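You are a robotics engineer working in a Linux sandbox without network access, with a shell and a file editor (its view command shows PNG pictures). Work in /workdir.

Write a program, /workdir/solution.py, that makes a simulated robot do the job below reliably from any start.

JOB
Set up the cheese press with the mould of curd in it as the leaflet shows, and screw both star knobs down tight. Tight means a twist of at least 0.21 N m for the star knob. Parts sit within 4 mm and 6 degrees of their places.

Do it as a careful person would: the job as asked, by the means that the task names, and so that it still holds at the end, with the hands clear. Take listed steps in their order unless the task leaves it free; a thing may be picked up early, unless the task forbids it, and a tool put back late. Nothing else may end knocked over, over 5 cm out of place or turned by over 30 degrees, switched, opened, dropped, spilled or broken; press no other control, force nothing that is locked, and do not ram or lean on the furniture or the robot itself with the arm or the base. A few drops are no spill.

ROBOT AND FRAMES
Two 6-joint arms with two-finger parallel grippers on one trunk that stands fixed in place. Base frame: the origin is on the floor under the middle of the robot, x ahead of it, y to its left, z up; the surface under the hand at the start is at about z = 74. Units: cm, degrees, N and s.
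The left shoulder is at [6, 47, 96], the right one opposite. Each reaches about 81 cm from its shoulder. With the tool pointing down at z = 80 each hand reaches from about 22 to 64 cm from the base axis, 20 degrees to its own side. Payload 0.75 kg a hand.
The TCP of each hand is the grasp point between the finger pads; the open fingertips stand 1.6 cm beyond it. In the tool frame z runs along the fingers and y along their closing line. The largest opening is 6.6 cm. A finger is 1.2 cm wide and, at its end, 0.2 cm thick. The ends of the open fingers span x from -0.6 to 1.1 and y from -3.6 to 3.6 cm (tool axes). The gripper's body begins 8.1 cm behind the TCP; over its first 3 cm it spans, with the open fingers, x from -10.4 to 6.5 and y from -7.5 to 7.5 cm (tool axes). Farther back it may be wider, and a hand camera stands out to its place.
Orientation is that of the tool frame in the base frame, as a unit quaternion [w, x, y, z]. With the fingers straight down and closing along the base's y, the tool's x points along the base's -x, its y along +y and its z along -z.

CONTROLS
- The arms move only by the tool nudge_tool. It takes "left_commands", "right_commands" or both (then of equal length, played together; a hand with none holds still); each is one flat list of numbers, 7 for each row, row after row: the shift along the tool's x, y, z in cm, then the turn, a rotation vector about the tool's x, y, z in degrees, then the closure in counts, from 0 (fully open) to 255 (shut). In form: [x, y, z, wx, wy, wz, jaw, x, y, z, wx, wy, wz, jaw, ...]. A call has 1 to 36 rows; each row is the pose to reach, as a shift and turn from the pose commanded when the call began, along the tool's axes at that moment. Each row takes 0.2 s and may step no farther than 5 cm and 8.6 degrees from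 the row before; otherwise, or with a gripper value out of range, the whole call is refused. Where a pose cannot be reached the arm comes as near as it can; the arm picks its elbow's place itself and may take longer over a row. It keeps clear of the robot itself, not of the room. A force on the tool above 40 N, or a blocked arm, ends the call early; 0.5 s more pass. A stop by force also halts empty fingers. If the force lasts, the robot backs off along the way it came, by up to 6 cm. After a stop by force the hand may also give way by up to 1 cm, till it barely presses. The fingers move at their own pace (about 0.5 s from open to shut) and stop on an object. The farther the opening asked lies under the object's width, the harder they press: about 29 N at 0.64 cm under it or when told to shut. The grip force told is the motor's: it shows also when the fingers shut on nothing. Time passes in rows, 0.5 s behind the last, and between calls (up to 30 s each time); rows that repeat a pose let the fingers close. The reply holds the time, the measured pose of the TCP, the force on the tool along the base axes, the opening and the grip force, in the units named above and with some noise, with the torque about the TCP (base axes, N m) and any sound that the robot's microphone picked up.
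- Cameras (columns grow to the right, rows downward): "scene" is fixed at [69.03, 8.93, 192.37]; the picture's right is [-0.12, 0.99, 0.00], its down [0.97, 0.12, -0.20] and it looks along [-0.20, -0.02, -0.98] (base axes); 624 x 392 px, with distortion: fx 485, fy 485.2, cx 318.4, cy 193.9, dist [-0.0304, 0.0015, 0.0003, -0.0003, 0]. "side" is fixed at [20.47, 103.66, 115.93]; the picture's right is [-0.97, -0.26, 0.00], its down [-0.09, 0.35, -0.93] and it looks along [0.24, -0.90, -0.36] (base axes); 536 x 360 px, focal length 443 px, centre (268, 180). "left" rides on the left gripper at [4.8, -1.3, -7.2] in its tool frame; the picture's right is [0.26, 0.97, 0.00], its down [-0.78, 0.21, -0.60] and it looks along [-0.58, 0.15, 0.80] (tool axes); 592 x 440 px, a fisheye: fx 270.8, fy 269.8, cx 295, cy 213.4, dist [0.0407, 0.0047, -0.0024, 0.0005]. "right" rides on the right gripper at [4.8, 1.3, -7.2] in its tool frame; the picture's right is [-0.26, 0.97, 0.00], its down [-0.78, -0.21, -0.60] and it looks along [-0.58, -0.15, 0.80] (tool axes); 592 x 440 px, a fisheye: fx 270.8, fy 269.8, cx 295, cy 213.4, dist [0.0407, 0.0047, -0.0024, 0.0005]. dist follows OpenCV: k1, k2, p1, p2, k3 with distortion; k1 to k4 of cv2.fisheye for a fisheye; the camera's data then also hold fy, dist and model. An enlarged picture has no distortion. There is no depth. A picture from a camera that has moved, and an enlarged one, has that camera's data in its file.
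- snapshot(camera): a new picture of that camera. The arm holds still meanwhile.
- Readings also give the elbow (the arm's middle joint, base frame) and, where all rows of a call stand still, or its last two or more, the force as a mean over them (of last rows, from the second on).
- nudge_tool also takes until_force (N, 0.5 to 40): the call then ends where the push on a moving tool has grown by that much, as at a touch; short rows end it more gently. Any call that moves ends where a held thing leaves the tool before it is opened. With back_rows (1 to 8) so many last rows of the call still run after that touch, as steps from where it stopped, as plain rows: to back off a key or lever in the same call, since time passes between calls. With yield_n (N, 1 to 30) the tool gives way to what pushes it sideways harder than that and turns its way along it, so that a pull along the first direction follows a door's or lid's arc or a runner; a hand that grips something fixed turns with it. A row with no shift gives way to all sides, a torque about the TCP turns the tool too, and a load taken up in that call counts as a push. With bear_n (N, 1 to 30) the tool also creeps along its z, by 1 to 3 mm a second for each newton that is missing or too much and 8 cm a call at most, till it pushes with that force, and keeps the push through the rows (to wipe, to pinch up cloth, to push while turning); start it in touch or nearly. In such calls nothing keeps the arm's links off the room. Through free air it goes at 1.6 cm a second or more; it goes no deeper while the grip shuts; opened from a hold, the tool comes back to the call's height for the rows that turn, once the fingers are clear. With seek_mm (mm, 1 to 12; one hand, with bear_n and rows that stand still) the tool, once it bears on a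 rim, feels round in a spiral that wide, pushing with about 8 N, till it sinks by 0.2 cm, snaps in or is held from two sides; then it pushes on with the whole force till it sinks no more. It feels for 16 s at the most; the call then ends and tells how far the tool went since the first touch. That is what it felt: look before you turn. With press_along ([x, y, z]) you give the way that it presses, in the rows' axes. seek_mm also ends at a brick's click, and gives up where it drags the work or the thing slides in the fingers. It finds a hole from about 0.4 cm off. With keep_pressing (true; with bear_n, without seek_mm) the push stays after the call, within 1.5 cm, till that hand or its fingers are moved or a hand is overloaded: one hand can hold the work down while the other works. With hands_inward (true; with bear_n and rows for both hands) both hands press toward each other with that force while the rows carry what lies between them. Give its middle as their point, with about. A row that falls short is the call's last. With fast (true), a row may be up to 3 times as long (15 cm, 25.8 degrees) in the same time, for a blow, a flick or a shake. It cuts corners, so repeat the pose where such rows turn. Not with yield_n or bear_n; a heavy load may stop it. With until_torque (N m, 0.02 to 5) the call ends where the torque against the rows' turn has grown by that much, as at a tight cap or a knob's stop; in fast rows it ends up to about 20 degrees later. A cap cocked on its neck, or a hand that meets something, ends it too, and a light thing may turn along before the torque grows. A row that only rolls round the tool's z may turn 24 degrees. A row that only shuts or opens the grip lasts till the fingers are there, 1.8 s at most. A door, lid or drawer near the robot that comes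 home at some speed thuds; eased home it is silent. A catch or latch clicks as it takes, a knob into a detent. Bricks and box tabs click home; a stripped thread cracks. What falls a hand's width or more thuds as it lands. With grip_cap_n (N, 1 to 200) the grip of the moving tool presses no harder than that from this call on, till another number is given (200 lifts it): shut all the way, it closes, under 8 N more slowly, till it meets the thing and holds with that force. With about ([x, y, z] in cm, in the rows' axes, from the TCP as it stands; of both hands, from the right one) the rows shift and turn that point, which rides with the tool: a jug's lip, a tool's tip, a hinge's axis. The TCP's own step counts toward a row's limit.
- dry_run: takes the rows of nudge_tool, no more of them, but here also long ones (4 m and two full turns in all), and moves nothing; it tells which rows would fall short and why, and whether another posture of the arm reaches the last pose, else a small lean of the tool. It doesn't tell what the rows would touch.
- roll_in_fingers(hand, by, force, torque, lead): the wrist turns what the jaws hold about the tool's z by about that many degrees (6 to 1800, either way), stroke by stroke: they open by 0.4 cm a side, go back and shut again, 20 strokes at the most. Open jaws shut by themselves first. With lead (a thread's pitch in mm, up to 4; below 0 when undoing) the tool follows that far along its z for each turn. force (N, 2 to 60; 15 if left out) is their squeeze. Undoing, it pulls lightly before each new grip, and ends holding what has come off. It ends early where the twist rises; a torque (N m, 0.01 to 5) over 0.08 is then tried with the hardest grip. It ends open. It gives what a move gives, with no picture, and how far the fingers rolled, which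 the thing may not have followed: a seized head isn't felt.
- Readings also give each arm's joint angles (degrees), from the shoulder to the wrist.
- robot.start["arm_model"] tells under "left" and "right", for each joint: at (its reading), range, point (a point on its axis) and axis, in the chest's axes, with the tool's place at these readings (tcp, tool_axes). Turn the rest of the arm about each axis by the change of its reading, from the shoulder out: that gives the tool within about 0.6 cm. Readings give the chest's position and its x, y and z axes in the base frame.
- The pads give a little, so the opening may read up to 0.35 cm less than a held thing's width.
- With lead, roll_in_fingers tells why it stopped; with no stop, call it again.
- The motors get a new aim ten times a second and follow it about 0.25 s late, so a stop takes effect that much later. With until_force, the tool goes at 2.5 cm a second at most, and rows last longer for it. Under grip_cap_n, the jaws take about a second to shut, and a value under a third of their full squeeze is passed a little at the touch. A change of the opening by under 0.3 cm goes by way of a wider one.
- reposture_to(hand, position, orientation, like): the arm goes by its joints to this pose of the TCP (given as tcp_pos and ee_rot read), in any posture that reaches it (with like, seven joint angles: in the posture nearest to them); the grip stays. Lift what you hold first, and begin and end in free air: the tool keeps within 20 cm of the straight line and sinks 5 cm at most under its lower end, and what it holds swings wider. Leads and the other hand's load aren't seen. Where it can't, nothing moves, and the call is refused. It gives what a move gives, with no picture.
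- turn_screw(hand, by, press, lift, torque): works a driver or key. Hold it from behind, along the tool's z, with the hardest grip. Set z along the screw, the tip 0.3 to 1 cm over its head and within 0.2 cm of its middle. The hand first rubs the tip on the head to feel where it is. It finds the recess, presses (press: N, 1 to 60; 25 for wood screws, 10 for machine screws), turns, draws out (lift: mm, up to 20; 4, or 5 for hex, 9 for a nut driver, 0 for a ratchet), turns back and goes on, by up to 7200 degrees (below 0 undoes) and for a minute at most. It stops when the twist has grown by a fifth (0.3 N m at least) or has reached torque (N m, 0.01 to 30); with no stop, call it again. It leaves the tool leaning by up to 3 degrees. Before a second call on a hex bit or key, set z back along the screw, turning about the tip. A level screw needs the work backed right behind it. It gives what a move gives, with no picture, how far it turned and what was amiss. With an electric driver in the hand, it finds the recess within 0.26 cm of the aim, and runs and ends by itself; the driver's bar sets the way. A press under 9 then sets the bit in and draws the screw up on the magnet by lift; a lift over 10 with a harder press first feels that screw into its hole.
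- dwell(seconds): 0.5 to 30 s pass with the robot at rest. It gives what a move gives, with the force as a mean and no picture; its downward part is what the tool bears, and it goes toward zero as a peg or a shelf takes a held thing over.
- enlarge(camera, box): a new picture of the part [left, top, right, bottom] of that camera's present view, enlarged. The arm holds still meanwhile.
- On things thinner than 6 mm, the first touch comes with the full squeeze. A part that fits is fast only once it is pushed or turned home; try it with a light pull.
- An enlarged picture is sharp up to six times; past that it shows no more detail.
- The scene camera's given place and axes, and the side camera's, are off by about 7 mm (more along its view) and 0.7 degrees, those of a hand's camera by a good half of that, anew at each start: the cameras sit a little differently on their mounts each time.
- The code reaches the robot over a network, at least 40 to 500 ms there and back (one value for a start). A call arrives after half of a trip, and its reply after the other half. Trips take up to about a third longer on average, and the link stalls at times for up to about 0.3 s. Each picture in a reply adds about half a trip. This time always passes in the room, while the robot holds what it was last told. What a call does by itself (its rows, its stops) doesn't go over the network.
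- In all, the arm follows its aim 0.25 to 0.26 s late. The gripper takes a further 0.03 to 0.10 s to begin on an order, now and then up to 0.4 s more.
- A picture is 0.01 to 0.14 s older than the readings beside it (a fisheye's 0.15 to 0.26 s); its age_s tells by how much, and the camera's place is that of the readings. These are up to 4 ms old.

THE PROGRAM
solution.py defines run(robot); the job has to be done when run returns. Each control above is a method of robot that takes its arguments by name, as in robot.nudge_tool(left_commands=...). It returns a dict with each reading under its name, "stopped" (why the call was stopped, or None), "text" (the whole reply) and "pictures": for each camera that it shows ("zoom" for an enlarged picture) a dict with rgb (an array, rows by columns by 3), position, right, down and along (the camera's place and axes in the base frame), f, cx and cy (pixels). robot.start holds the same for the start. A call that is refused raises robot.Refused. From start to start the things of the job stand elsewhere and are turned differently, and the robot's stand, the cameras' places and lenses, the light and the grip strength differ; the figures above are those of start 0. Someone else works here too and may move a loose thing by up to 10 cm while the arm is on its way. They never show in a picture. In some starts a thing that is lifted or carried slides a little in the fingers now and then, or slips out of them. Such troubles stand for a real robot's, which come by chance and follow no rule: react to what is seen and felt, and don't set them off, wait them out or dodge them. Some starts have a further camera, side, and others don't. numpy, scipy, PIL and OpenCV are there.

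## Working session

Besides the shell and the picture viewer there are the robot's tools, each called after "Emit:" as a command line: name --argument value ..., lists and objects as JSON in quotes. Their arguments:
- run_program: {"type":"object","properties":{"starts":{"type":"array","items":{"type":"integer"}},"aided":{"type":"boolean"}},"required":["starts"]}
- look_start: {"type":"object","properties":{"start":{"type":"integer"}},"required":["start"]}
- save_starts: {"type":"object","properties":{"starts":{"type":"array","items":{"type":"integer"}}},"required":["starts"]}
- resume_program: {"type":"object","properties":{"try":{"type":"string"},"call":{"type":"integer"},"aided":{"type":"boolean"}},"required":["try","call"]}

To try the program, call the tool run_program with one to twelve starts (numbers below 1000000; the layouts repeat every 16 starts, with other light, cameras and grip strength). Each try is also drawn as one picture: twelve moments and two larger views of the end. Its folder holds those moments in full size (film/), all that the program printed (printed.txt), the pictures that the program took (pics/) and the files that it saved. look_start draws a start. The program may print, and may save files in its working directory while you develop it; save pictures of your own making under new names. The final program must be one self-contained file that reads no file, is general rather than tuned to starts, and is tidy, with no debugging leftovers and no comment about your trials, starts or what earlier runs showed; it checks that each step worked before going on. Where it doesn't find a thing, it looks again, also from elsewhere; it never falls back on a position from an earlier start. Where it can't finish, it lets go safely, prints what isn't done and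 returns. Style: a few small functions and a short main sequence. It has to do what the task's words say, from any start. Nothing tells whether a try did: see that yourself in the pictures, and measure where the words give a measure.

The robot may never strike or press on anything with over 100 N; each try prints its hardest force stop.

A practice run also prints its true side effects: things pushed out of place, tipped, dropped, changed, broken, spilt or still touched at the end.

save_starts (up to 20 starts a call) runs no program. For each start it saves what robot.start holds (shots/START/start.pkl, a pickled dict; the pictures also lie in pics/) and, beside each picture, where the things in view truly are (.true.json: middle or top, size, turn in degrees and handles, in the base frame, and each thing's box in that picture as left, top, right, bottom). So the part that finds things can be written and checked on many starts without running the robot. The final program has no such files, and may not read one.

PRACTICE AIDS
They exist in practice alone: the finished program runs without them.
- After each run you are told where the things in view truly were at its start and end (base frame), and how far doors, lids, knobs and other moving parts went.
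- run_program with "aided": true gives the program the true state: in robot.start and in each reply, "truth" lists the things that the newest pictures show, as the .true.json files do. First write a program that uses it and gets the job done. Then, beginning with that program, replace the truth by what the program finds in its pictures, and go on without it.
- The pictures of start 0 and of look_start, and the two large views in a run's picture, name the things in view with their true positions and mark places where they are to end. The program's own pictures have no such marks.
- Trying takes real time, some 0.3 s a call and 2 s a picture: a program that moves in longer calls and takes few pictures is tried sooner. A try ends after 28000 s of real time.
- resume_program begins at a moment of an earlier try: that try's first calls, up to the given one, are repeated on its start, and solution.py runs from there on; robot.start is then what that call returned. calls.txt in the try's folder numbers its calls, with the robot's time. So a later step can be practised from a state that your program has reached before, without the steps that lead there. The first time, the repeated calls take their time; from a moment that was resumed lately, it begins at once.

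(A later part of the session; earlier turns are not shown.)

```bash
cd /workdir && cat src/d_vision.py src/e_table.py src/f_survey.py
```

```text
# ---------------------------------------------------------------- pictures

def blur(image, sigma):
    return cv2.GaussianBlur(image, (0, 0), sigma)


class View:
    """A picture, with the lens and the pose of its camera; the pose is corrected `like` that of another."""

    def __init__(self, picture, like=None):
        self.rgb = np.ascontiguousarray(picture["rgb"][..., :3])
        axes = np.array([picture["right"], picture["down"], picture["along"]]).T
        self.told = pose(picture["position"], Rotation.from_matrix(axes).as_matrix())
        self.pose = like.pose @ inv(like.told) @ self.told if like else self.told
        self.focal = np.array([picture["f"], picture.get("fy", picture["f"])])
        self.centre = np.array([picture["cx"], picture["cy"]])
        self.fisheye = picture.get("model") == "fisheye"
        self.dist = picture.get("dist", [0] * 5)
        self.size = np.array(self.rgb.shape[1::-1])

    def project(self, points):
        X, k = (points - self.pose[:3, 3]) @ self.pose[:3, :3], self.dist
        if self.fisheye:
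            r = np.hypot(X[..., :1], X[..., 1:2])
            t = np.arctan2(r, X[..., 2:])
            xy = X[..., :2] * t * np.polyval([*k[3::-1], 1], np.minimum(t * t, 2.5)) / np.maximum(r, 1e-9)
        else:
            xy = X[..., :2] / np.maximum(X[..., 2:], 1e-3)
            r2 = (xy * xy).sum(-1, keepdims=True)
            skew = np.array([k[3], k[2]])
            xy = xy * (np.polyval([k[4], k[1], k[0], 1], np.minimum(r2, 2)) + 2 * (xy @ skew)[..., None]) + r2 * skew
        return xy * self.focal + self.centre

    def shows(self, pixels, border=3):
        inside = np.all((pixels > border) & (pixels < self.size - 1 - border), -1)
        return inside & (norm(pixels - self.centre, axis=-1) < 1.15 * self.focal[0]) if self.fisheye else inside

    def frame(self, points, border=4):
        """The box of the picture that holds these points."""
        pixels = self.project(points)
        box = np.r_[pixels.min(0) - border, pixels.max(0) + border]
        return np.clip(box, 0, np.tile(self.size, 2)).astype(int).tolist()


def sample(image, pixels):
    flat = np.float32(pixels).reshape(len(pixels), -1, 2)
    return cv2.remap(image, flat, None, cv2.INTER_LINEAR, borderMode=cv2.BORDER_REPLICATE).reshape(
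        pixels.shape[:-1] + image.shape[2:])


# ---------------------------------------------------------------- fitting shapes to pictures

def visible_edges(bodies, view, others, most=450):
    """Points and directions of the edges of placed shapes that a view shows."""
    eye = view.pose[:3, 3]
    points = np.concatenate([carry(T, shape.edges[:, :3]) for shape, T in bodies])
    tangents = np.concatenate([shape.edges[:, 3:6] @ T[:3, :3].T for shape, T in bodies])
    points += np.concatenate([shape.edges[:, 6:] for shape, _ in bodies]) * unit(np.cross(tangents, points - eye))
    keep = view.shows(view.project(points)) & (norm(np.cross(tangents, unit(points - eye)), axis=1) > 0.15)
    nearness = keep / norm(points - eye, axis=1) ** 2
    keep &= np.arange(len(keep)) * 0.618 % 1 * nearness.sum() < 1.5 * most * nearness
    keep[keep] = in_sight(points[keep], eye, [*others, *[(shape, T, -0.03) for shape, T in bodies]])
    return points[keep], tangents[keep]


def edge_profiles(view, points, tangents, moves, span, detail):
    """How strongly the picture shows each edge when moved across itself, step by step.

    Also gives the steps by which each of the moves carries each edge.
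    """
    pixels = view.project(points)
    along = unit(view.project(points + 0.01 * tangents) - pixels)
    across = along[:, ::-1] * [1, -1]
    slopes = np.stack([((view.project(carry(M, points)) - pixels) * across).sum(1) for M in moves], 1) * 100
    depth = norm(points - view.pose[:3, 3], axis=1) / view.focal[0]
    step = max(0.8, detail / np.median(depth), np.percentile(norm(slopes, axis=1), 85) * span / 20)
    grid = (np.arange(-22, 23)[:, None, None] * across[:, None, None]
            + np.array([-1.5, 0, 1.5])[:, None] * along[:, None, None])
    shrink = min(1.0, 1.5 / step)
    image = np.log(np.float32(view.rgb) + 20)
    image = blur(cv2.resize(image, None, fx=shrink, fy=shrink, interpolation=cv2.INTER_AREA), 0.6 * step * shrink)
    colours = sample(image, (pixels[:, None, None] + step * grid + 0.5) * shrink - 0.5)
    mean = colours.mean(2)
    strength = norm(mean[:, 2:] - mean[:, :-2], axis=-1)
    crosswise = norm(colours[:, 1:-1, 2] - colours[:, 1:-1, 0], axis=-1) / 1.5
    strength = np.maximum(strength - 0.7 * crosswise, 0)
    return strength, slopes / step


def edge_peaks(strength):
    """For each step of a profile the nearest edge, and a score that peaks at clear edges."""
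    left, mid, right = strength[:, :-2], strength[:, 1:-1], strength[:, 2:]
    rival = cv2.dilate(np.float32(mid), np.ones((1, 7)))
    weight = np.where((mid >= left) & (mid > right) & (mid > 0.3 * rival), mid ** 2 / (mid ** 2 + 0.07 ** 2), 0)
    place = np.arange(-20, 21) + np.clip((right - left) / (2 * (2 * mid - left - right) + 1e-6), -0.5, 0.5)
    score = np.zeros_like(mid)
    nearest = np.zeros_like(mid)
    for offset in range(-3, 4):
        there = np.roll(place, offset, 1)
        value = np.roll(weight, offset, 1) * np.exp(-0.5 * ((there - np.arange(-20, 21)) / 1.2) ** 2)
        nearest = np.where(value > score, there, nearest)
        score = np.maximum(score, value)
    return score, nearest


def best_shift(score, slopes, start, span):
    """The move, in units of its spread, that lays most edges on edges of the picture."""
    rows, count = np.arange(len(score)) * 41, slopes.shape[1]
    weight = min(1.0, 150 / len(score))
    tries = RANDOM.normal(size=(1500, count)) * span / 2.5
    tries[0] = 0
    for scale in (0.12, 0.07, 0.04, 0.02, 0):
        steps = np.rint(tries @ slopes.T).astype(int)
        merit = weight * np.where(abs(steps) <= 20, score.ravel()[rows + np.clip(steps, -20, 20) + 20], 0).sum(1)
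        best = tries[np.argsort(0.7 * ((tries + start) ** 2).sum(1) - merit)[:12]]
        tries = np.r_[best, np.repeat(best, 30, 0) + RANDOM.normal(size=(360, count)) * span * scale]
    return best[0]


def settle(score, nearest, slopes, start, move):
    """Refines a move by least squares; also gives each edge's score and the move's covariance."""
    rows = np.arange(len(score))
    for _ in range(6):
        steps = slopes @ move
        index = np.clip(np.rint(steps).astype(int), -20, 20) + 20
        weight = score[rows, index] * min(1.0, 150 / len(score))
        normal = slopes.T @ (slopes * weight[:, None]) + np.eye(len(move))
        move = np.linalg.solve(normal, slopes.T @ (weight * nearest[rows, index]) - start)
    return move, score[rows, index], inv(normal)


class Fit:
    """The motion that lays the edges of some placed shapes on those in the pictures.

    `spread` says how far they may be off, along and about the axes of the pose `frame`, as six
    numbers or as a covariance; `others` lists what may stand in front of them.
    """

    def __init__(self, bodies, spread, frame, views, others=()):
        basis = np.diag(spread)[np.nonzero(spread)] if np.ndim(spread) == 1 else np.linalg.cholesky(spread).T
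        moved = lambda units: frame @ motion(units @ basis) @ inv(frame)
        detail, total = max(shape.detail for shape, _ in bodies), np.zeros(len(basis))
        self.change, self.match, self.count, self.covariance = np.eye(4), 0.0, 0, basis.T @ basis
        for span in (3, 1, 0.33, 0.1):
            placed = [(shape, self.change @ T) for shape, T in bodies]
            moves = moved(total + 0.01 * np.eye(len(basis))) @ inv(self.change)
            seen = [(view, *visible_edges(placed, view, others)) for view in views]
            found = [edge_profiles(*edges, moves, span, detail) for edges in seen if len(edges[1]) > 3]
            if not found:
                self.change, self.match, self.count = np.eye(4), 0.0, 0
                break
            strength, slopes = map(np.concatenate, zip(*found))
            score, nearest = edge_peaks(strength)
            move, scores, covariance = settle(score, nearest, slopes, total, best_shift(score, slopes, total, span))
            total = total + move
            self.change, self.match, self.count = moved(total), scores.mean(), len(scores)
            self.chance, self.covariance = score.mean(), basis.T @ covariance @ basis
            if np.percentile(norm(slopes, axis=1), 85) * span < 15:
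                break
        self.pose = self.change @ bodies[0][1]


# ---------------------------------------------------------------- the table as a map

def wood(rgb):
    r, g, b = np.moveaxis(blur(np.float32(rgb), 1.0) + 1, -1, 0)
    hue = (g - b) / np.maximum(r - b, 1)
    return (r > 90) & (r - b > 0.17 * r) & (hue > 0.25) & (hue < 0.66)


def grain(rgb, valid):
    """The fine pattern of the wood, freed of light and shade."""
    weight = np.float32(valid)
    mean = lambda image, sigma: blur(image * weight, sigma) / np.maximum(blur(weight, sigma), 1e-3)
    light = np.log(np.float32(rgb[..., 1]) + rgb[..., 2] + 20)
    detail = mean(light, 0.9) - mean(light, 4.5)
    return np.clip(detail / np.sqrt(mean(detail * detail, 9) + 0.004 ** 2), -2, 2) * weight


def from_above(view, image, corner, cells, cell):
    """The image as it lies on the table, on a grid of cells along x and y."""
    x, y = [start + cell * (4 * np.arange(-1, count // 4 + 2) + 1.5) for start, count in zip(corner, cells)]
    pixels = np.float32(view.project(np.stack(np.broadcast_arrays(x[:, None], y, TABLE), -1)))
    pixels = cv2.resize(pixels, None, fx=4, fy=4)[4:4 + cells[0], 4:4 + cells[1]]
    return cv2.remap(image, pixels, None, cv2.INTER_LINEAR)


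def mosaic(views, images, corner, cells, cell):
    """Joins images made from the views; each cell comes from the view that has it most central."""
    result, best = None, np.zeros(cells, np.float32)
    for view, image in zip(views, images):
        inner = cv2.distanceTransform(np.pad(np.ones(view.size[::-1] - 2, np.uint8), 1), cv2.DIST_L1, 3)
        inner = from_above(view, inner, corner, cells, cell)
        result = image * 0 if result is None else result
        result[inner > best] = image[inner > best]
        best = np.maximum(best, inner)
    return result


def grain_from_above(view, corner, cells, cell):
    valid = cv2.erode(np.uint8(wood(view.rgb)) * 255, np.ones((5, 5)), borderValue=0)
    rgb, valid = [from_above(view, image, corner, cells, cell) for image in (view.rgb, valid)]
    return grain(rgb, valid > 250)


def patch_offset(patch, window):
    """Where a patch of grain lies in a window, from its middle, and how sharply."""
    used = np.float32(patch != 0)
    energy = cv2.matchTemplate(window * window, used, cv2.TM_CCORR) + 0.05 * used.sum()
    fit = cv2.matchTemplate(window, patch, cv2.TM_CCORR) / np.sqrt((patch * patch).sum() * energy)
    i, j = np.unravel_index(fit.argmax(), fit.shape)
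    if fit[i, j] < 0.45 or min(i, j) == 0 or max(i, j) == len(fit) - 1:
        return None
    q = fit[i - 1:i + 2, j - 1:j + 2]
    mixed = (q[2, 0] + q[0, 2] - q[0, 0] - q[2, 2]) / 4
    curve = np.array([[2 * q[1, 1] - q[0, 1] - q[2, 1], mixed], [mixed, 2 * q[1, 1] - q[1, 0] - q[1, 2]]])
    values, vectors = np.linalg.eigh(curve)
    if values[0] < 1e-4:
        return None
    fine = np.linalg.solve(curve, np.array([q[2, 1] - q[0, 1], q[1, 2] - q[1, 0]]) / 2)
    sharpness = (vectors * np.sqrt(values * used.mean() * 4 / (1.05 - fit[i, j]))).T
    return np.array([i, j]) - len(fit) // 2 + np.clip(fine, -1.5, 1.5), sharpness


def agreed_motion(A, b, spread):
    """Solves the pairs of equations A x = b that agree; gives x, its covariance and their count."""
    prior = np.diag(1 / np.square(spread))
    AA, Ab = np.einsum("nik,nil->nkl", A, A), np.einsum("nik,ni->nk", A, b)
    picks = RANDOM.integers(0, len(A), (400, 3))
    tries = np.linalg.solve(AA[picks].sum(1) + prior, Ab[picks].sum(1)[..., None])[..., 0]
    misses = ((A @ tries.T - b[..., None]) ** 2).sum(1)
    x = tries[(np.minimum(misses, 4).sum(0) + 0.5 * (tries @ prior * tries).sum(1)).argmin()]
    for _ in range(8):
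        misses = ((A @ x - b) ** 2).sum(1)
        weight = 1 / (1 + misses) ** 2
        normal = (AA * weight[:, None, None]).sum(0) + prior
        x = np.linalg.solve(normal, weight @ Ab)
    return x, inv(normal), (misses < 2).sum()


class TableMap:
    """The wood grain as the scene camera sees it."""
    CORNER, CELLS, CELL = np.array([12.0, -72.0]), (780, 1440), 0.1

    def __init__(self, views):
        grid = self.CORNER, self.CELLS, self.CELL
        self.grain = mosaic(views, (grain_from_above(view, *grid) for view in views), *grid)

    def matches(self, view, size, reach, shrink):
        """Places on the table as the view has them, their offsets on the map and their weights."""
        eye, height = view.pose[:2, 3], view.pose[2, 3] - TABLE
        span = min(20 + 0.7 * height, 40)
        middle = (eye + 0.4 * span * view.pose[:2, 2] - self.CORNER) / self.CELL
        low, high = [np.clip(middle + k * span / self.CELL, 0, self.CELLS).astype(int) for k in (-1, 1)]
        corner = self.CORNER + low * self.CELL
        seen = grain_from_above(view, corner, high - low, self.CELL)
        known = self.grain[low[0]:high[0], low[1]:high[1]]
        if shrink > 1:
            seen, known = [blur(image, 0.6 * shrink)[::shrink, ::shrink] for image in (seen, known)]
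        cell = self.CELL * shrink
        n, m = int(size / cell), int(reach / cell)
        known, found = np.pad(known, m), []
        for i, j in itertools.product(*[range(0, count - n, n * 3 // 4) for count in seen.shape]):
            patch = seen[i:i + n, j:j + n]
            if np.count_nonzero(patch) < 0.4 * n * n:
                continue
            place = corner + (np.array([i, j]) + np.argwhere(patch).mean(0)) * cell
            match = norm(place - eye) < 4.5 * height and patch_offset(patch, known[i:i + n + 2 * m, j:j + n + 2 * m])
            if match:
                found.append((place, match[0] * cell, match[1] / cell))
        return [np.array(column) for column in zip(*found)]

    def locate(self, view, rough):
        """Corrects the pose of a view. Gives its covariance (base axes), or None and no change."""
        first = view.pose
        spread = [1.5] * 3 + [4.5] * 3 if rough else [0.5] * 3 + [1.2] * 3
        for stage in [(8, 5, 2)] * rough + [(7, 1.8, 2), (5, 0.7, 1)] + [(5, 0.4, 1)] * rough:
            found = self.matches(view, *stage)
            if not found or len(found[0]) < 6:
                view.pose = first
                return None
            places, offsets, weights = found
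            rays = np.c_[places, np.full(len(places), TABLE)] - view.pose[:3, 3]
            moves = [np.broadcast_to(axis, rays.shape) for axis in np.eye(3)]
            moves = np.stack(moves + [np.radians(np.cross(axis, rays)) for axis in np.eye(3)], -1)
            slopes = moves[:, :2] - (rays[:, :2] / rays[:, 2:])[..., None] * moves[:, 2:]
            x, covariance, count = agreed_motion(weights @ slopes, (weights @ offsets[..., None])[..., 0], spread)
            view.pose = pose(view.pose[:3, 3]) @ motion(x) @ pose(axes=view.pose[:3, :3])
        if count < 8:
            view.pose = first
            return None
        return covariance


# ---------------------------------------------------------------- finding things

def screens(things, margin=0.05):
    return [(thing.shape, thing.pose, margin) for thing in things]


def level_spread(kind, shifted, turned, raised=0.0):
    """How far a thing that stands upright may be off."""
    return [shifted, shifted, raised, 0, 0, turned * {0: 0, 60: 3}.get(kind.period, 1)]


def colours(rgb):
    """Brightness, redness and blueness, as logarithms."""
    light = np.log(blur(np.float32(rgb), 0.8) + 20)
    return np.stack([light.mean(-1), light[..., 0] - light[..., 1], light[..., 2] - light[..., 1]], -1)


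def face_points(kind):
    """Points on the upper face of a kind of thing, and points just around it."""
    a, b, r, height = kind.face
    spacing, rim = (a + b) / 7, 0.5 + 0.04 * a
    on, around = Shape(spacing), Shape(spacing).outline(0, 0, 0, a + rim, b + rim, r + rim)
    for scale in (0.85, 0.55):
        on.outline(0, 0, 0, a * scale, b * scale, r * scale)
    place = shift(3.15, 0, height) @ turn("y", -63) if kind.name == "leaflet" else shift(z=height)
    return carry(place, on.points), carry(place, around.points)


def rest_height(kind, place, things):
    """The height of what lies under a thing."""
    for thing in things:
        x, y = carry(inv(thing.pose), np.r_[place[:2], TABLE])[:2]
        a, b, _, height = thing.kind.face
        if thing.name == "peg board" and kind.name == "washer" and np.hypot(abs(x) - 2.5, y + 0.5) < 1.5:
            return TABLE + 1.8
        if thing.name in ("peg board", "base") and kind.radius < 3 and abs(x) < a - 0.3 and abs(y) < b - 0.3:
            return TABLE + height
    return TABLE


class Survey:
    """The colours on the table, as seen from one place."""
    CORNER, CELLS, CELL = TableMap.CORNER, (390, 720), 0.2

    def __init__(self, views):
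        self.views, self.eye = views, views[0].pose[:3, 3]
        grid = self.CORNER, self.CELLS, self.CELL
        images = (colours(view.rgb) for view in views)
        images = (image - np.median(image[wood(view.rgb)], 0) for view, image in zip(views, images))
        self.colours = mosaic(views, (from_above(view, image, *grid) for view, image in zip(views, images)), *grid)

    def cells(self, points):
        """The columns and rows of the cells that show these points."""
        rays = points - self.eye
        return ((rays[..., :2] * (TABLE - self.eye[2]) / rays[..., 2:] + self.eye[:2] - self.CORNER) / self.CELL)[..., ::-1]

    def covered(self, things):
        """The cells that known things cover, and those that they cover with a face for others to stand on."""
        masks = np.zeros((2, *self.CELLS), np.uint8)
        for thing in things:
            for n, (x, y, z0, a, b, r, x1, y1, z1, a1, b1, r1, _) in enumerate(thing.shape.solids):
                points = Shape(0.5).outline(x, y, z0, a, b, r).outline(x1, y1, z1, a1, b1, r1).points
                hull = cv2.convexHull(np.int32(np.rint(self.cells(carry(thing.pose, points)))))
                cv2.fillConvexPoly(masks[int(thing.name == "peg board" or thing.name == "base" and n == 0)], hull, 1)
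        return cv2.dilate(masks[0], np.ones((5, 5))), masks[1]

    def likeness(self, colour, tolerance):
        return np.float32(np.exp(-0.25 * (((self.colours - colour) / tolerance) ** 2).sum(-1)))

    def scores(self, kind, places, headings, likeness, ground):
        """How well the kind's face covers its colour, with ground around it, at these places and headings."""
        on, around = [self.cells(carry(turn("z", headings), points) + places[:, None, None]) for points in face_points(kind)]
        score = sample(likeness, on).mean(-1) - 0.6 * sample(likeness, around).mean(-1)
        return score if kind.name == "leaflet" else score * np.minimum(0.4 + sample(ground, around).mean(-1), 1)

    def guesses(self, kind, things):
        """Poses at which the colours suggest such a thing, the likeliest first, with their scores."""
        hidden, support = self.covered(things)
        table = self.likeness((-0.08, 0, -0.03), (0.19, 0.08, 0.08))
        likeness = self.likeness(kind.colour, np.array([0.28, 0.06, 0.08]) + abs(np.array(kind.colour)) * [0.1, 0.18, 0.2])
        likeness = np.maximum(likeness - table, 0) * ((hidden == 0) & ((support == 0) | (kind.radius < 3)))
        ground = np.maximum(table, hidden | support)
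        size = min(kind.face[:2])
        stride = int(np.clip(size, 1, 5))
        cells = np.argwhere(blur(likeness, size * 2)[::stride, ::stride] > 0.2) * stride
        middle = face_points(kind)[0].mean(0)
        share = 1 - middle[2] / (self.eye[2] - TABLE)
        places = self.eye[:2] + (self.CORNER + cells * self.CELL - self.eye[:2]) * share - middle[:2]
        places = np.c_[places, np.full(len(places), TABLE)][(places[:, 0] > 17) & (abs(places[:, 1]) < 68)]
        headings = np.arange(-24, 25, 4) if kind.name == "leaflet" else np.arange(0, 180 if kind.period > 60 else 1, 6)
        if not len(places):
            return
        scores = np.concatenate([self.scores(kind, part, headings, likeness, ground)
                                 for part in np.array_split(places, len(places) // 200 + 1)])
        while scores.max() > 0.15:
            i, j = np.unravel_index(scores.argmax(), scores.shape)
            score, place = scores[i, j], places[i].copy()
            scores[norm(places - place, axis=1) < size + 1] = 0
            lift = rest_height(kind, place, things) - TABLE
            place += lift * (self.eye - place) / (self.eye - place)[2]
            yield pose(place) @ turn("z", headings[j]), score

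    def find(self, kind, things):
        """The likeliest thing of a kind that is not among the known things, or None."""
        found = []
        for guess, score in itertools.islice(self.guesses(kind, things), 4):
            if found and score < 0.6 * found[0][1]:
                break
            spins = {60: (0, 20, 40), 360: (0, 180) if kind.name == "peg board" else (0,)}.get(kind.period, (0,))
            spread = level_spread(kind, 0.4 + 0.08 * kind.shape.half[2], 3)
            for spin in spins:
                fit = Fit([(kind.shape, guess @ turn("z", spin))], spread, guess, self.views, screens(things))
                found.append((score + fit.match, score, fit))
        _, score, fit = max(found, key=lambda entry: entry[0], default=(0, 0, None))
        self.last = [(round(float(s), 2), round(float(f.match), 2)) for _, s, f in found]
        return Thing(kind, fit.pose) if fit and fit.match > 0.4 else None
```

```bash
cd /workdir && cat src/g_arm.py src/h_room.py
```

```text
# ---------------------------------------------------------------- the arms

UPPER_ARM, ELBOW_OFFSET, FOREARM = 30.0, 6.0, 30.0
LOWEST = np.array([-170, -100, 24, -168, 16, -170])
HIGHEST = np.array([170, 70, 160, 168, 122, 170])
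OPEN = 6.6
DOWN = turn("y", 180)


def tool(place, yaw, lean=0):
    """A pose of the tool that points down and leans its tip out along yaw."""
    return pose(place) @ turn("z", yaw) @ turn("y", -np.asarray(lean)) @ DOWN


def slack(joints):
    """How far the joints stay from their limits, and the wrist from lying straight."""
    return np.minimum(joints - LOWEST, HIGHEST - joints).min(-1)


class Linkage:
    """The kinematics of one arm as drawn."""

    def __init__(self, shoulder):
        self.shoulder = np.asarray(shoulder)
        self.mirror = np.array([1, 0, 0, 1, 0, 1]) * (-np.sign(shoulder[1]) - 1) + 1

    def frames(self, joints):
        """The poses of the elbow, whose x runs along the forearm, and of the tool."""
        q = np.moveaxis(joints * self.mirror, -1, 0)
        elbow = (pose(self.shoulder) @ turn("z", q[0]) @ turn("y", q[1])
                 @ shift(ELBOW_OFFSET, 0, UPPER_ARM) @ turn("y", q[2] - 90))
        wrist = elbow @ shift(FOREARM) @ turn("x", q[3]) @ turn("y", q[4]) @ turn("x", q[5])
        return elbow, wrist @ turn("y", 90) @ shift(z=HAND)

    def forward(self, joints):
        return self.frames(joints)[1]

    def inverse(self, T):
        x, y, z = np.moveaxis(T[..., :3, 3] - HAND * T[..., :3, 2] - self.shoulder, -1, 0)
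        reach, upper = np.sqrt(x * x + y * y + z * z), np.hypot(UPPER_ARM, ELBOW_OFFSET)
        angle = lambda y, x: np.degrees(np.arctan2(y, x))
        corner = lambda a, b: np.degrees(np.arccos(np.clip((a * a + reach ** 2 - b * b) / (2 * a * reach), -1, 1)))
        yaw, rise = angle(y, x), angle(z, np.hypot(x, y))
        lift = 90 - rise - corner(upper, FOREARM) - angle(ELBOW_OFFSET, UPPER_ARM)
        pitch = corner(FOREARM, upper) - rise
        H = turn("y", -pitch) @ turn("z", -yaw) @ T @ turn("y", -90)
        wrist = (angle(H[..., 1, 0], -H[..., 2, 0]), angle(np.hypot(H[..., 1, 0], H[..., 2, 0]), H[..., 0, 0]),
                 angle(H[..., 0, 1], H[..., 0, 2]))
        return np.stack([yaw, lift, pitch + 90 - lift, *wrist], -1) * self.mirror

    def lead(self, joints, way):
        """How far the commands must run ahead of joints that move this way, for friction and weight."""
        elbow, T = self.frames(joints + np.r_[np.zeros((1, 6)), np.eye(6)])
        height = (elbow @ [8.6, 0, 0, 1.22] + T @ [-1.3, 0, -6.8, 0.65])[:, 2]
        load = 5.6 * (height[0] - height[1:])
        friction = np.array([0.16, 0.0, 0.2, 0.22, 0.22, 0.2]) + abs(load) * [0, 0.185, 0.12, 0.1, 0.1, 0]
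        return way * friction - load * [0, 0.22, 0.09, 0.2, 0.2, 0]


class Calibration:
    """Learns from located pictures where the tool truly is for given joint readings."""
    SPREAD = np.r_[[1.5] * 3, [0.7, 0.7, 1.0], [3.0] * 6, [0.1] * 3, [0.3] * 3]

    def __init__(self, linkage):
        self.linkage, self.errors = linkage, np.zeros(18)
        self.joints, self.poses, self.noise = np.zeros((0, 6)), np.zeros((0, 4, 4)), np.zeros((0, 6))
        self.weights = np.zeros((0, 6))

    def rigid(self, joints, errors):
        return self.stand(errors) @ self.linkage.forward(joints + errors[6:12]) @ motion(errors[12:])

    @staticmethod
    def stand(errors):
        return shift(45, 0, TABLE) @ motion(errors[:6]) @ shift(-45, 0, -TABLE)

    def likeness(self, joints):
        return np.exp(-0.5 * ((joints[..., None, :] - self.joints) ** 2).sum(-1) / 30 ** 2)

    def add(self, joints, T, noise):
        self.joints, self.poses, self.noise = [np.r_[old[-59:], [new]] for old, new in
                                               zip((self.joints, self.poses, self.noise), (joints, T, noise))]
        misses = lambda errors: between(self.rigid(self.joints, errors), self.poses)
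        local = np.array([0.1] * 3 + [0.2] * 3)
        costs = lambda errors: np.r_[(misses(errors) / np.hypot(self.noise, local)).ravel(), errors / self.SPREAD]
        self.errors = least_squares(costs, self.errors, loss="soft_l1", max_nfev=6).x
        age = 1 - 0.5 ** np.arange(len(self.joints))[::-1, None]
        noise = (self.noise / local) ** 2 + 0.6 * age
        self.weights = np.stack([np.linalg.solve(self.likeness(self.joints) + np.diag(n), m)
                                 for n, m in zip(noise.T, misses(self.errors).T)], 1)

    def forward(self, joints):
        return self.rigid(joints, self.errors) @ motion(self.likeness(joints) @ self.weights)

    def frames(self, joints):
        return self.stand(self.errors) @ self.linkage.frames(joints + self.errors[6:12])[0], self.forward(joints)

    def rough_inverse(self, T):
        return self.linkage.inverse(inv(self.stand(self.errors)) @ T @ inv(motion(self.errors[12:]))) - self.errors[6:12]

    def inverse(self, T):
        return self.rough_inverse(T @ motion(-self.likeness(self.rough_inverse(T)) @ self.weights))


def spaced(poses, pace):
    """Picks rows out of a dense way of poses, setting out and ending gently."""
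    steps = between(poses[:-1], poses[1:])
    way = np.r_[0, np.cumsum(np.maximum(norm(steps[:, :3], axis=1) / 4.2, norm(steps[:, 3:], axis=1) / 7.5))]
    count = int(way[-1] / pace + 0.8) + 1
    speeds = np.minimum(1, 0.55 + 0.45 * np.minimum(np.arange(count), np.arange(count)[::-1]))
    return np.interp(np.cumsum(speeds) / speeds.sum() * way[-1], way + 1e-9 * np.arange(len(way)), np.arange(len(way)))


class Load:
    """A held thing: its pose in the tool as it was taken and as last seen, and where it came from."""

    def __init__(self, thing, grip, thick, origin):
        self.thing, self.taken, self.grip, self.thick, self.origin = thing, grip, grip, thick, origin


class Arm:
    """One arm, moved in true poses."""

    def __init__(self, robot, side):
        self.robot, self.side = robot, side
        self.linkage = Linkage(np.add(robot.start["arm_model"][side]["point"][1], robot.start["chest position"]))
        self.calibration = Calibration(self.linkage)
        self.read(robot.start)
        self.command, self.jaw = None, 0.0
        self.mount = inv(self.reading) @ View(robot.start["pictures"][side]).pose
        self.trim, self.load = np.zeros((2, 6)), None

    def read(self, reply):
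        w, x, y, z = reply[self.side + "_ee_rot"]
        self.reading = pose(reply[self.side + "_tcp_pos"], Rotation.from_quat([x, y, z, w]).as_matrix())
        self.joints = np.delete(reply[self.side + "_joint angles"], 2)
        self.width, self.twist = reply[self.side + "_width"], reply[self.side + "_moment"][2]
        self.reply = reply

    @property
    def pose(self):
        return self.calibration.forward(self.joints)

    @property
    def at_shoulder_height(self):
        return abs(self.pose[2, 3] - self.linkage.shoulder[2] - 2) < 4.5

    @property
    def holding(self):
        return bool(self.load) and 0.5 * self.load.thick - 0.03 < self.width < self.load.thick + 0.6

    def send(self, commands, **options):
        """Plays commanded poses as rows; tells whether they ran to their end."""
        for first in range(0, len(commands), 36):
            rows = between(self.command, commands[first:first + 36])
            rows = np.c_[rows, np.full(len(rows), self.jaw)].ravel().tolist()
            self.read(self.robot.nudge_tool(**{self.side + "_commands": rows}, **options))
            self.command = commands[first:first + 36][-1]
            if self.reply["stopped"]:
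                self.anchor()
                return False
        return True

    def rest(self):
        self.send(np.array([self.command] * 2))

    def open_to(self, width):
        self.jaw = float(np.clip(255 * (1 - width / OPEN), 0, 255))
        self.rest()

    def dip(self, depth):
        """Sinks by the shoulder alone, straight down at the shoulder's height, while friction holds the other joints."""
        way, start = np.array([0, np.sign(depth), 0, 0, 0, 0]), self.linkage.inverse(self.command)
        angle = np.degrees(depth / norm(self.pose[:2, 3] - self.linkage.shoulder[:2]))
        goal = np.where(way, self.joints + angle + self.linkage.lead(self.joints, way) + self.trim[int(depth < 0)], start)
        goal[1] = (max if depth > 0 else min)(goal[1], start[1] + angle / 2)
        self.send(self.linkage.forward(np.r_[np.linspace(start, goal, int(abs(depth)) + 4)[1:], [goal]]))

    def anchor(self):
        """Makes the commanded pose known: it is the one that keeps the arm where it is."""
        T = self.linkage.forward(self.joints + self.linkage.lead(self.joints, 0))
        x, y, z, w = Rotation.from_matrix(T[:3, :3]).as_quat().tolist()
        self.read(self.robot.reposture_to(hand=self.side, position=T[:3, 3].tolist(), orientation=[w, x, y, z],
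                                          like=np.insert(self.joints, 2, 0).tolist()))
        self.command = T

    def follow(self, path, pace=1.0, free=True, rest=1, **options):
        """Moves along a dense path of joint angles, with commands that make up for friction."""
        path = np.r_[[self.joints], path]
        index = spaced(self.linkage.forward(path), pace)
        path = np.stack([np.interp(np.r_[0, index], np.arange(len(path)), column) for column in path.T], 1)
        lead, commands = self.linkage.inverse(self.command) - self.joints, []
        for k in range(1, len(path)):
            change = path[min(k + 1, len(path) - 1)] - path[k - 1] if len(path) > 4 else path[-1] - path[0]
            moving, way = abs(change) > 0.07, np.sign(change)
            trim = np.where(way > 0, *self.trim)
            lead = np.where(moving, self.linkage.lead(path[k], way) + trim, lead)
            commands.append(path[k] + lead)
        commands = fill_in(self.command, self.linkage.forward(np.array(commands + commands[-1:] * rest)))
        if not self.send(commands, **options):
            return False
        if free:
            miss = np.clip(path[-1] - self.joints, -0.6, 0.6) * moving
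            self.trim = np.clip(self.trim + 0.3 * miss * [way > 0, way < 0], -1, 1)
        return True

    def line(self, goal, start=None):
        """The joint angles along the straight way to a pose."""
        start = self.pose if start is None else start
        step = between(start, goal)
        count = int(max(norm(step[:3]), norm(step[3:]) / 2)) + 2
        return self.calibration.inverse(start @ motion(np.linspace(0, 1, count)[1:, None] * step))

    def move(self, goal, pace=1.0, **options):
        path = self.line(goal)
        if slack(path).min() < -6:
            raise Trouble("a pose is out of reach")
        return self.follow(path, pace, **options)

    def miss(self, goal, point=np.eye(4)):
        """The shift and turn, along the base axes, that a point of the tool lacks to the goal."""
        here, there = self.pose @ point, goal @ point
        return as_step(pose(there[:3, 3] - here[:3, 3], there[:3, :3] @ here[:3, :3].T))

    def settle(self, goal, point=np.eye(4), level=0.07, height=0.25):
        """Takes out what friction has left of the way to a pose."""
        for _ in range(8):
            miss, pivot = self.miss(goal, point), pose((self.command @ point)[:3, 3])
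            if norm(miss[3:]) > 2.5 or abs(miss[2]) > height and not self.at_shoulder_height:
                self.move(goal, 0.5, free=False)
            elif abs(miss[2]) > height:
                self.dip(-miss[2])
            elif norm(miss[:2]) > level or abs(miss[5]) > 6 * level:
                self.send(np.array([pivot @ motion(miss * [0.9, 0.9, 0, 0, 0, 0.9]) @ inv(pivot) @ self.command] * 2))
            else:
                return


def fill_in(start, poses):
    """Adds poses wherever a step is too long for one row."""
    result = []
    for before, after in zip([start, *poses], poses):
        step = between(before, after)
        count = int(max(norm(step[:3]) / 4.9, norm(step[3:]) / 8.4)) + 1
        result += [before @ motion(step * (k + 1) / count) for k in range(count)]
    return np.array(result)


# ---------------------------------------------------------------- the room

WANTED = ["leaflet", "peg board", "draining grid", "follower", "whey pan", "cross bar", "mould", "pressing block",
          "star knob", "star knob", "washer", "washer", "spring", "spring"]


class Room:
    """The arms, the things around them, and the looks that keep their poses known."""

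    def __init__(self, robot):
        self.robot, self.things = robot, []
        self.arms = [Arm(robot, side) for side in ("left", "right")]
        self.scene = View(robot.start["pictures"]["scene"])
        for arm in self.arms:
            self.fit_mount(arm)
            arm.anchor()
            arm.dip(min(-1, arm.pose[2, 3] - 107))
            self.park(arm)
        views = self.level_scene()
        self.map = TableMap(views)
        self.survey(views)
        for arm in self.arms:
            self.calibrate(arm)

    def named(self, name):
        return [thing for thing in self.things if thing.name == name]

    def zoom(self, camera, view, points):
        return View(self.robot.enlarge(camera=camera, box=view.frame(points))["pictures"]["zoom"], like=view)

    def tiles(self):
        """Enlarged pictures of the scene camera that cover the work top."""
        xs, ys = np.linspace(18, 84, 3), np.linspace(-64, 66, 4)
        return [self.zoom("scene", self.scene, np.array([[x, y, TABLE] for x in xs[i:i + 2] for y in ys[j:j + 2]]))
                for i in range(2) for j in range(3)]

    def level_scene(self):
        """Finds the base, and corrects the scene camera's pose so that the base stands upright on the table."""
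        for _ in range(3):
            views = self.tiles()
            self.base = Survey(views).find(KINDS["base"], [])
            if self.base:
                close = self.zoom("scene", self.scene, carry(self.base.pose, BASE.points))
                fit = Fit([(BASE, self.base.pose)], [0.3, 0.3, 1, 0.8, 0.8, 0.5], self.base.pose, [close] + views)
                self.base.pose = shift(*fit.pose[:2, 3], TABLE) @ turn("z", heading(fit.pose))
                for view in views + [self.scene]:
                    view.pose = self.base.pose @ inv(fit.pose) @ view.pose
                self.things = [self.base]
                return views
        raise Trouble("the base of the press was not found")

    def survey(self, views=None):
        """Finds anew all things that are not in the press."""
        if not views:
            for arm in self.arms:
                self.park(arm)
        survey, wanted = Survey(views or self.tiles()), list(WANTED)
        self.things = [thing for thing in self.things if thing.seated]
        for thing in self.things[1:]:
            wanted.remove(thing.name)
        for name in wanted:
            self.things += filter(None, [survey.find(KINDS[name], self.things)])

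    def fit_mount(self, arm):
        """Finds from its picture of the fingers where a hand camera truly sits."""
        view = View(self.robot.start["pictures"][arm.side])
        fit = Fit([(finger_shape(arm.width), arm.reading)], [0.3, 0.3, 0.3, 0, 0, 0], arm.reading, [view])
        arm.mount = inv(fit.pose) @ view.pose

    def calibrate(self, arm):
        """Learns the errors of an arm from looks in a few postures high over the table."""
        k = np.sign(arm.linkage.shoulder[1])
        for x, y, z, yaw, lean in ((36, 40, 108, 30, -10), (40, 15, 108, -80, 0), (62, 25, 106, -15, 25)):
            self.travel(arm, tool((x, k * y, z), k * yaw, lean))
            self.look(arm)
        self.park(arm)

    def obstacles(self, arm):
        return [thing for thing in self.things if not arm.load or thing is not arm.load.thing]

    def travel(self, arm, goal):
        for other in self.arms:
            if other is not arm:
                self.park(other)
        self.go(arm, arm.calibration.inverse(goal))

    def go(self, arm, joints):
        if abs(joints - arm.joints).max() > 3:
            path = route(arm, joints, round(arm.width + 0.1, 1), self.obstacles(arm), arm.load)
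            if not arm.follow(path, 0.7 if arm.load else 0.9):
                raise Trouble("the arm met something on its way")

    def park(self, arm):
        k = np.sign(arm.linkage.shoulder[1])
        self.go(arm, arm.linkage.inverse(tool((30, k * 70, 108), k * 44)))

    def hiding(self, arm, things):
        """What may hide these things from the hand camera."""
        if arm.load and arm.load.thing not in things:
            arm.load.thing.pose = arm.pose @ arm.load.grip
        others = screens([thing for thing in self.things if thing not in things
                          and norm(thing.pose[:2, 3] - arm.pose[:2, 3]) < 25 + thing.kind.radius], 0.1)
        return others + [(finger_shape(round(arm.width, 1)), arm.pose, 0.1)]

    def look(self, arm, at_press=False):
        """Takes a picture with the hand camera and learns from it where the hand truly is."""
        arm.rest()
        view = View(self.robot.snapshot(camera=arm.side)["pictures"][arm.side])
        view.pose = arm.pose @ arm.mount
        known = len(arm.calibration.joints) > 2
        covariance = self.map.locate(view, rough=False) if known else None
        if covariance is None:
            covariance = self.map.locate(view, rough=True)
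        if at_press:
            covariance = self.fit_press(arm, view, covariance)
        if covariance is not None:
            noise = np.sqrt(np.diag(covariance).reshape(2, 3).mean(1)).repeat(3) + ([0.01] * 3 + [0.03] * 3)
            arm.calibration.add(arm.joints, view.pose @ inv(arm.mount), noise)
        view.pose = arm.pose @ arm.mount
        return view

    def fit_press(self, arm, view, covariance):
        """Follows the press if it has moved, and refines the view's pose by it."""
        press = [thing for thing in self.things if thing.seated]
        others = self.hiding(arm, [self.base])
        if covariance is None:
            covariance = np.diag([0.3] * 3 + [0.6] * 3) ** 2
        else:
            fit = Fit([(BASE, self.base.pose)], [0.2, 0.2, 0, 0, 0, 0.5], self.base.pose, [view], others)
            if fit.match > 0.5 and norm(between(self.base.pose, fit.pose) * [1, 1, 0, 0, 0, 0.2]) > 0.12:
                for thing in press:
                    thing.pose = fit.change @ thing.pose
        spread = 2 * covariance + np.diag([0.05] * 3 + [0.03] * 3) ** 2
        fit = Fit([(BASE, self.base.pose)], spread, pose(view.pose[:3, 3]), [view], others)
        view.pose = inv(fit.change) @ view.pose
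        return fit.covariance

    def close_up(self, arm, view, thing):
        """The view, and an enlarged part of it if the thing is small."""
        points = carry(thing.pose, thing.shape.points)
        if thing.kind.radius > 3 or not view.shows(view.project(points)).all():
            return [view]
        return [self.zoom(arm.side, view, np.r_[points + 0.4, points - 0.4])]

    def measure(self, arm, view, thing, narrow, wide, frame=None, possible=lambda place: True):
        """Fits a thing near its pose, or farther off if it fits clearly better there; tells whether it is near."""
        views, others = self.close_up(arm, view, thing), self.hiding(arm, [thing])
        near, far = [Fit([(thing.shape, thing.pose)], spread, thing.pose if frame is None else frame, views, others)
                     for spread in (narrow, wide)]
        fit = far if far.match > near.match + 0.08 and possible(far.pose) else near
        if fit.match < 0.42:
            raise Trouble(f"the {thing.name} is not seen where it should be")
        thing.pose = fit.pose
        return fit is near

    def watch(self, arm, at_press):
        """Checks that the load is still held, and measures how it lies in the fingers."""
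        load, view = arm.load, self.look(arm, at_press)
        if not arm.holding:
            raise Trouble(f"the {load.thing.name} is not in the fingers")
        load.thing.pose, pads = arm.pose @ load.taken, upright(arm.pose @ shift(PAD_X, 0, TIP / 2) @ DOWN)
        pinched = lambda place: clearance(finger_shape(round(arm.width, 1)), arm.pose[None], load.thing.shape, place, 1) < 0.15
        firm = self.measure(arm, view, load.thing, [0.12, 0.08, 0.2, 1, 2, 1], [0.4, 0.1, 0.5, 2, 7, 2], pads, pinched)
        load.grip = inv(arm.pose) @ load.thing.pose
        load.taken = load.taken if firm else load.grip
```

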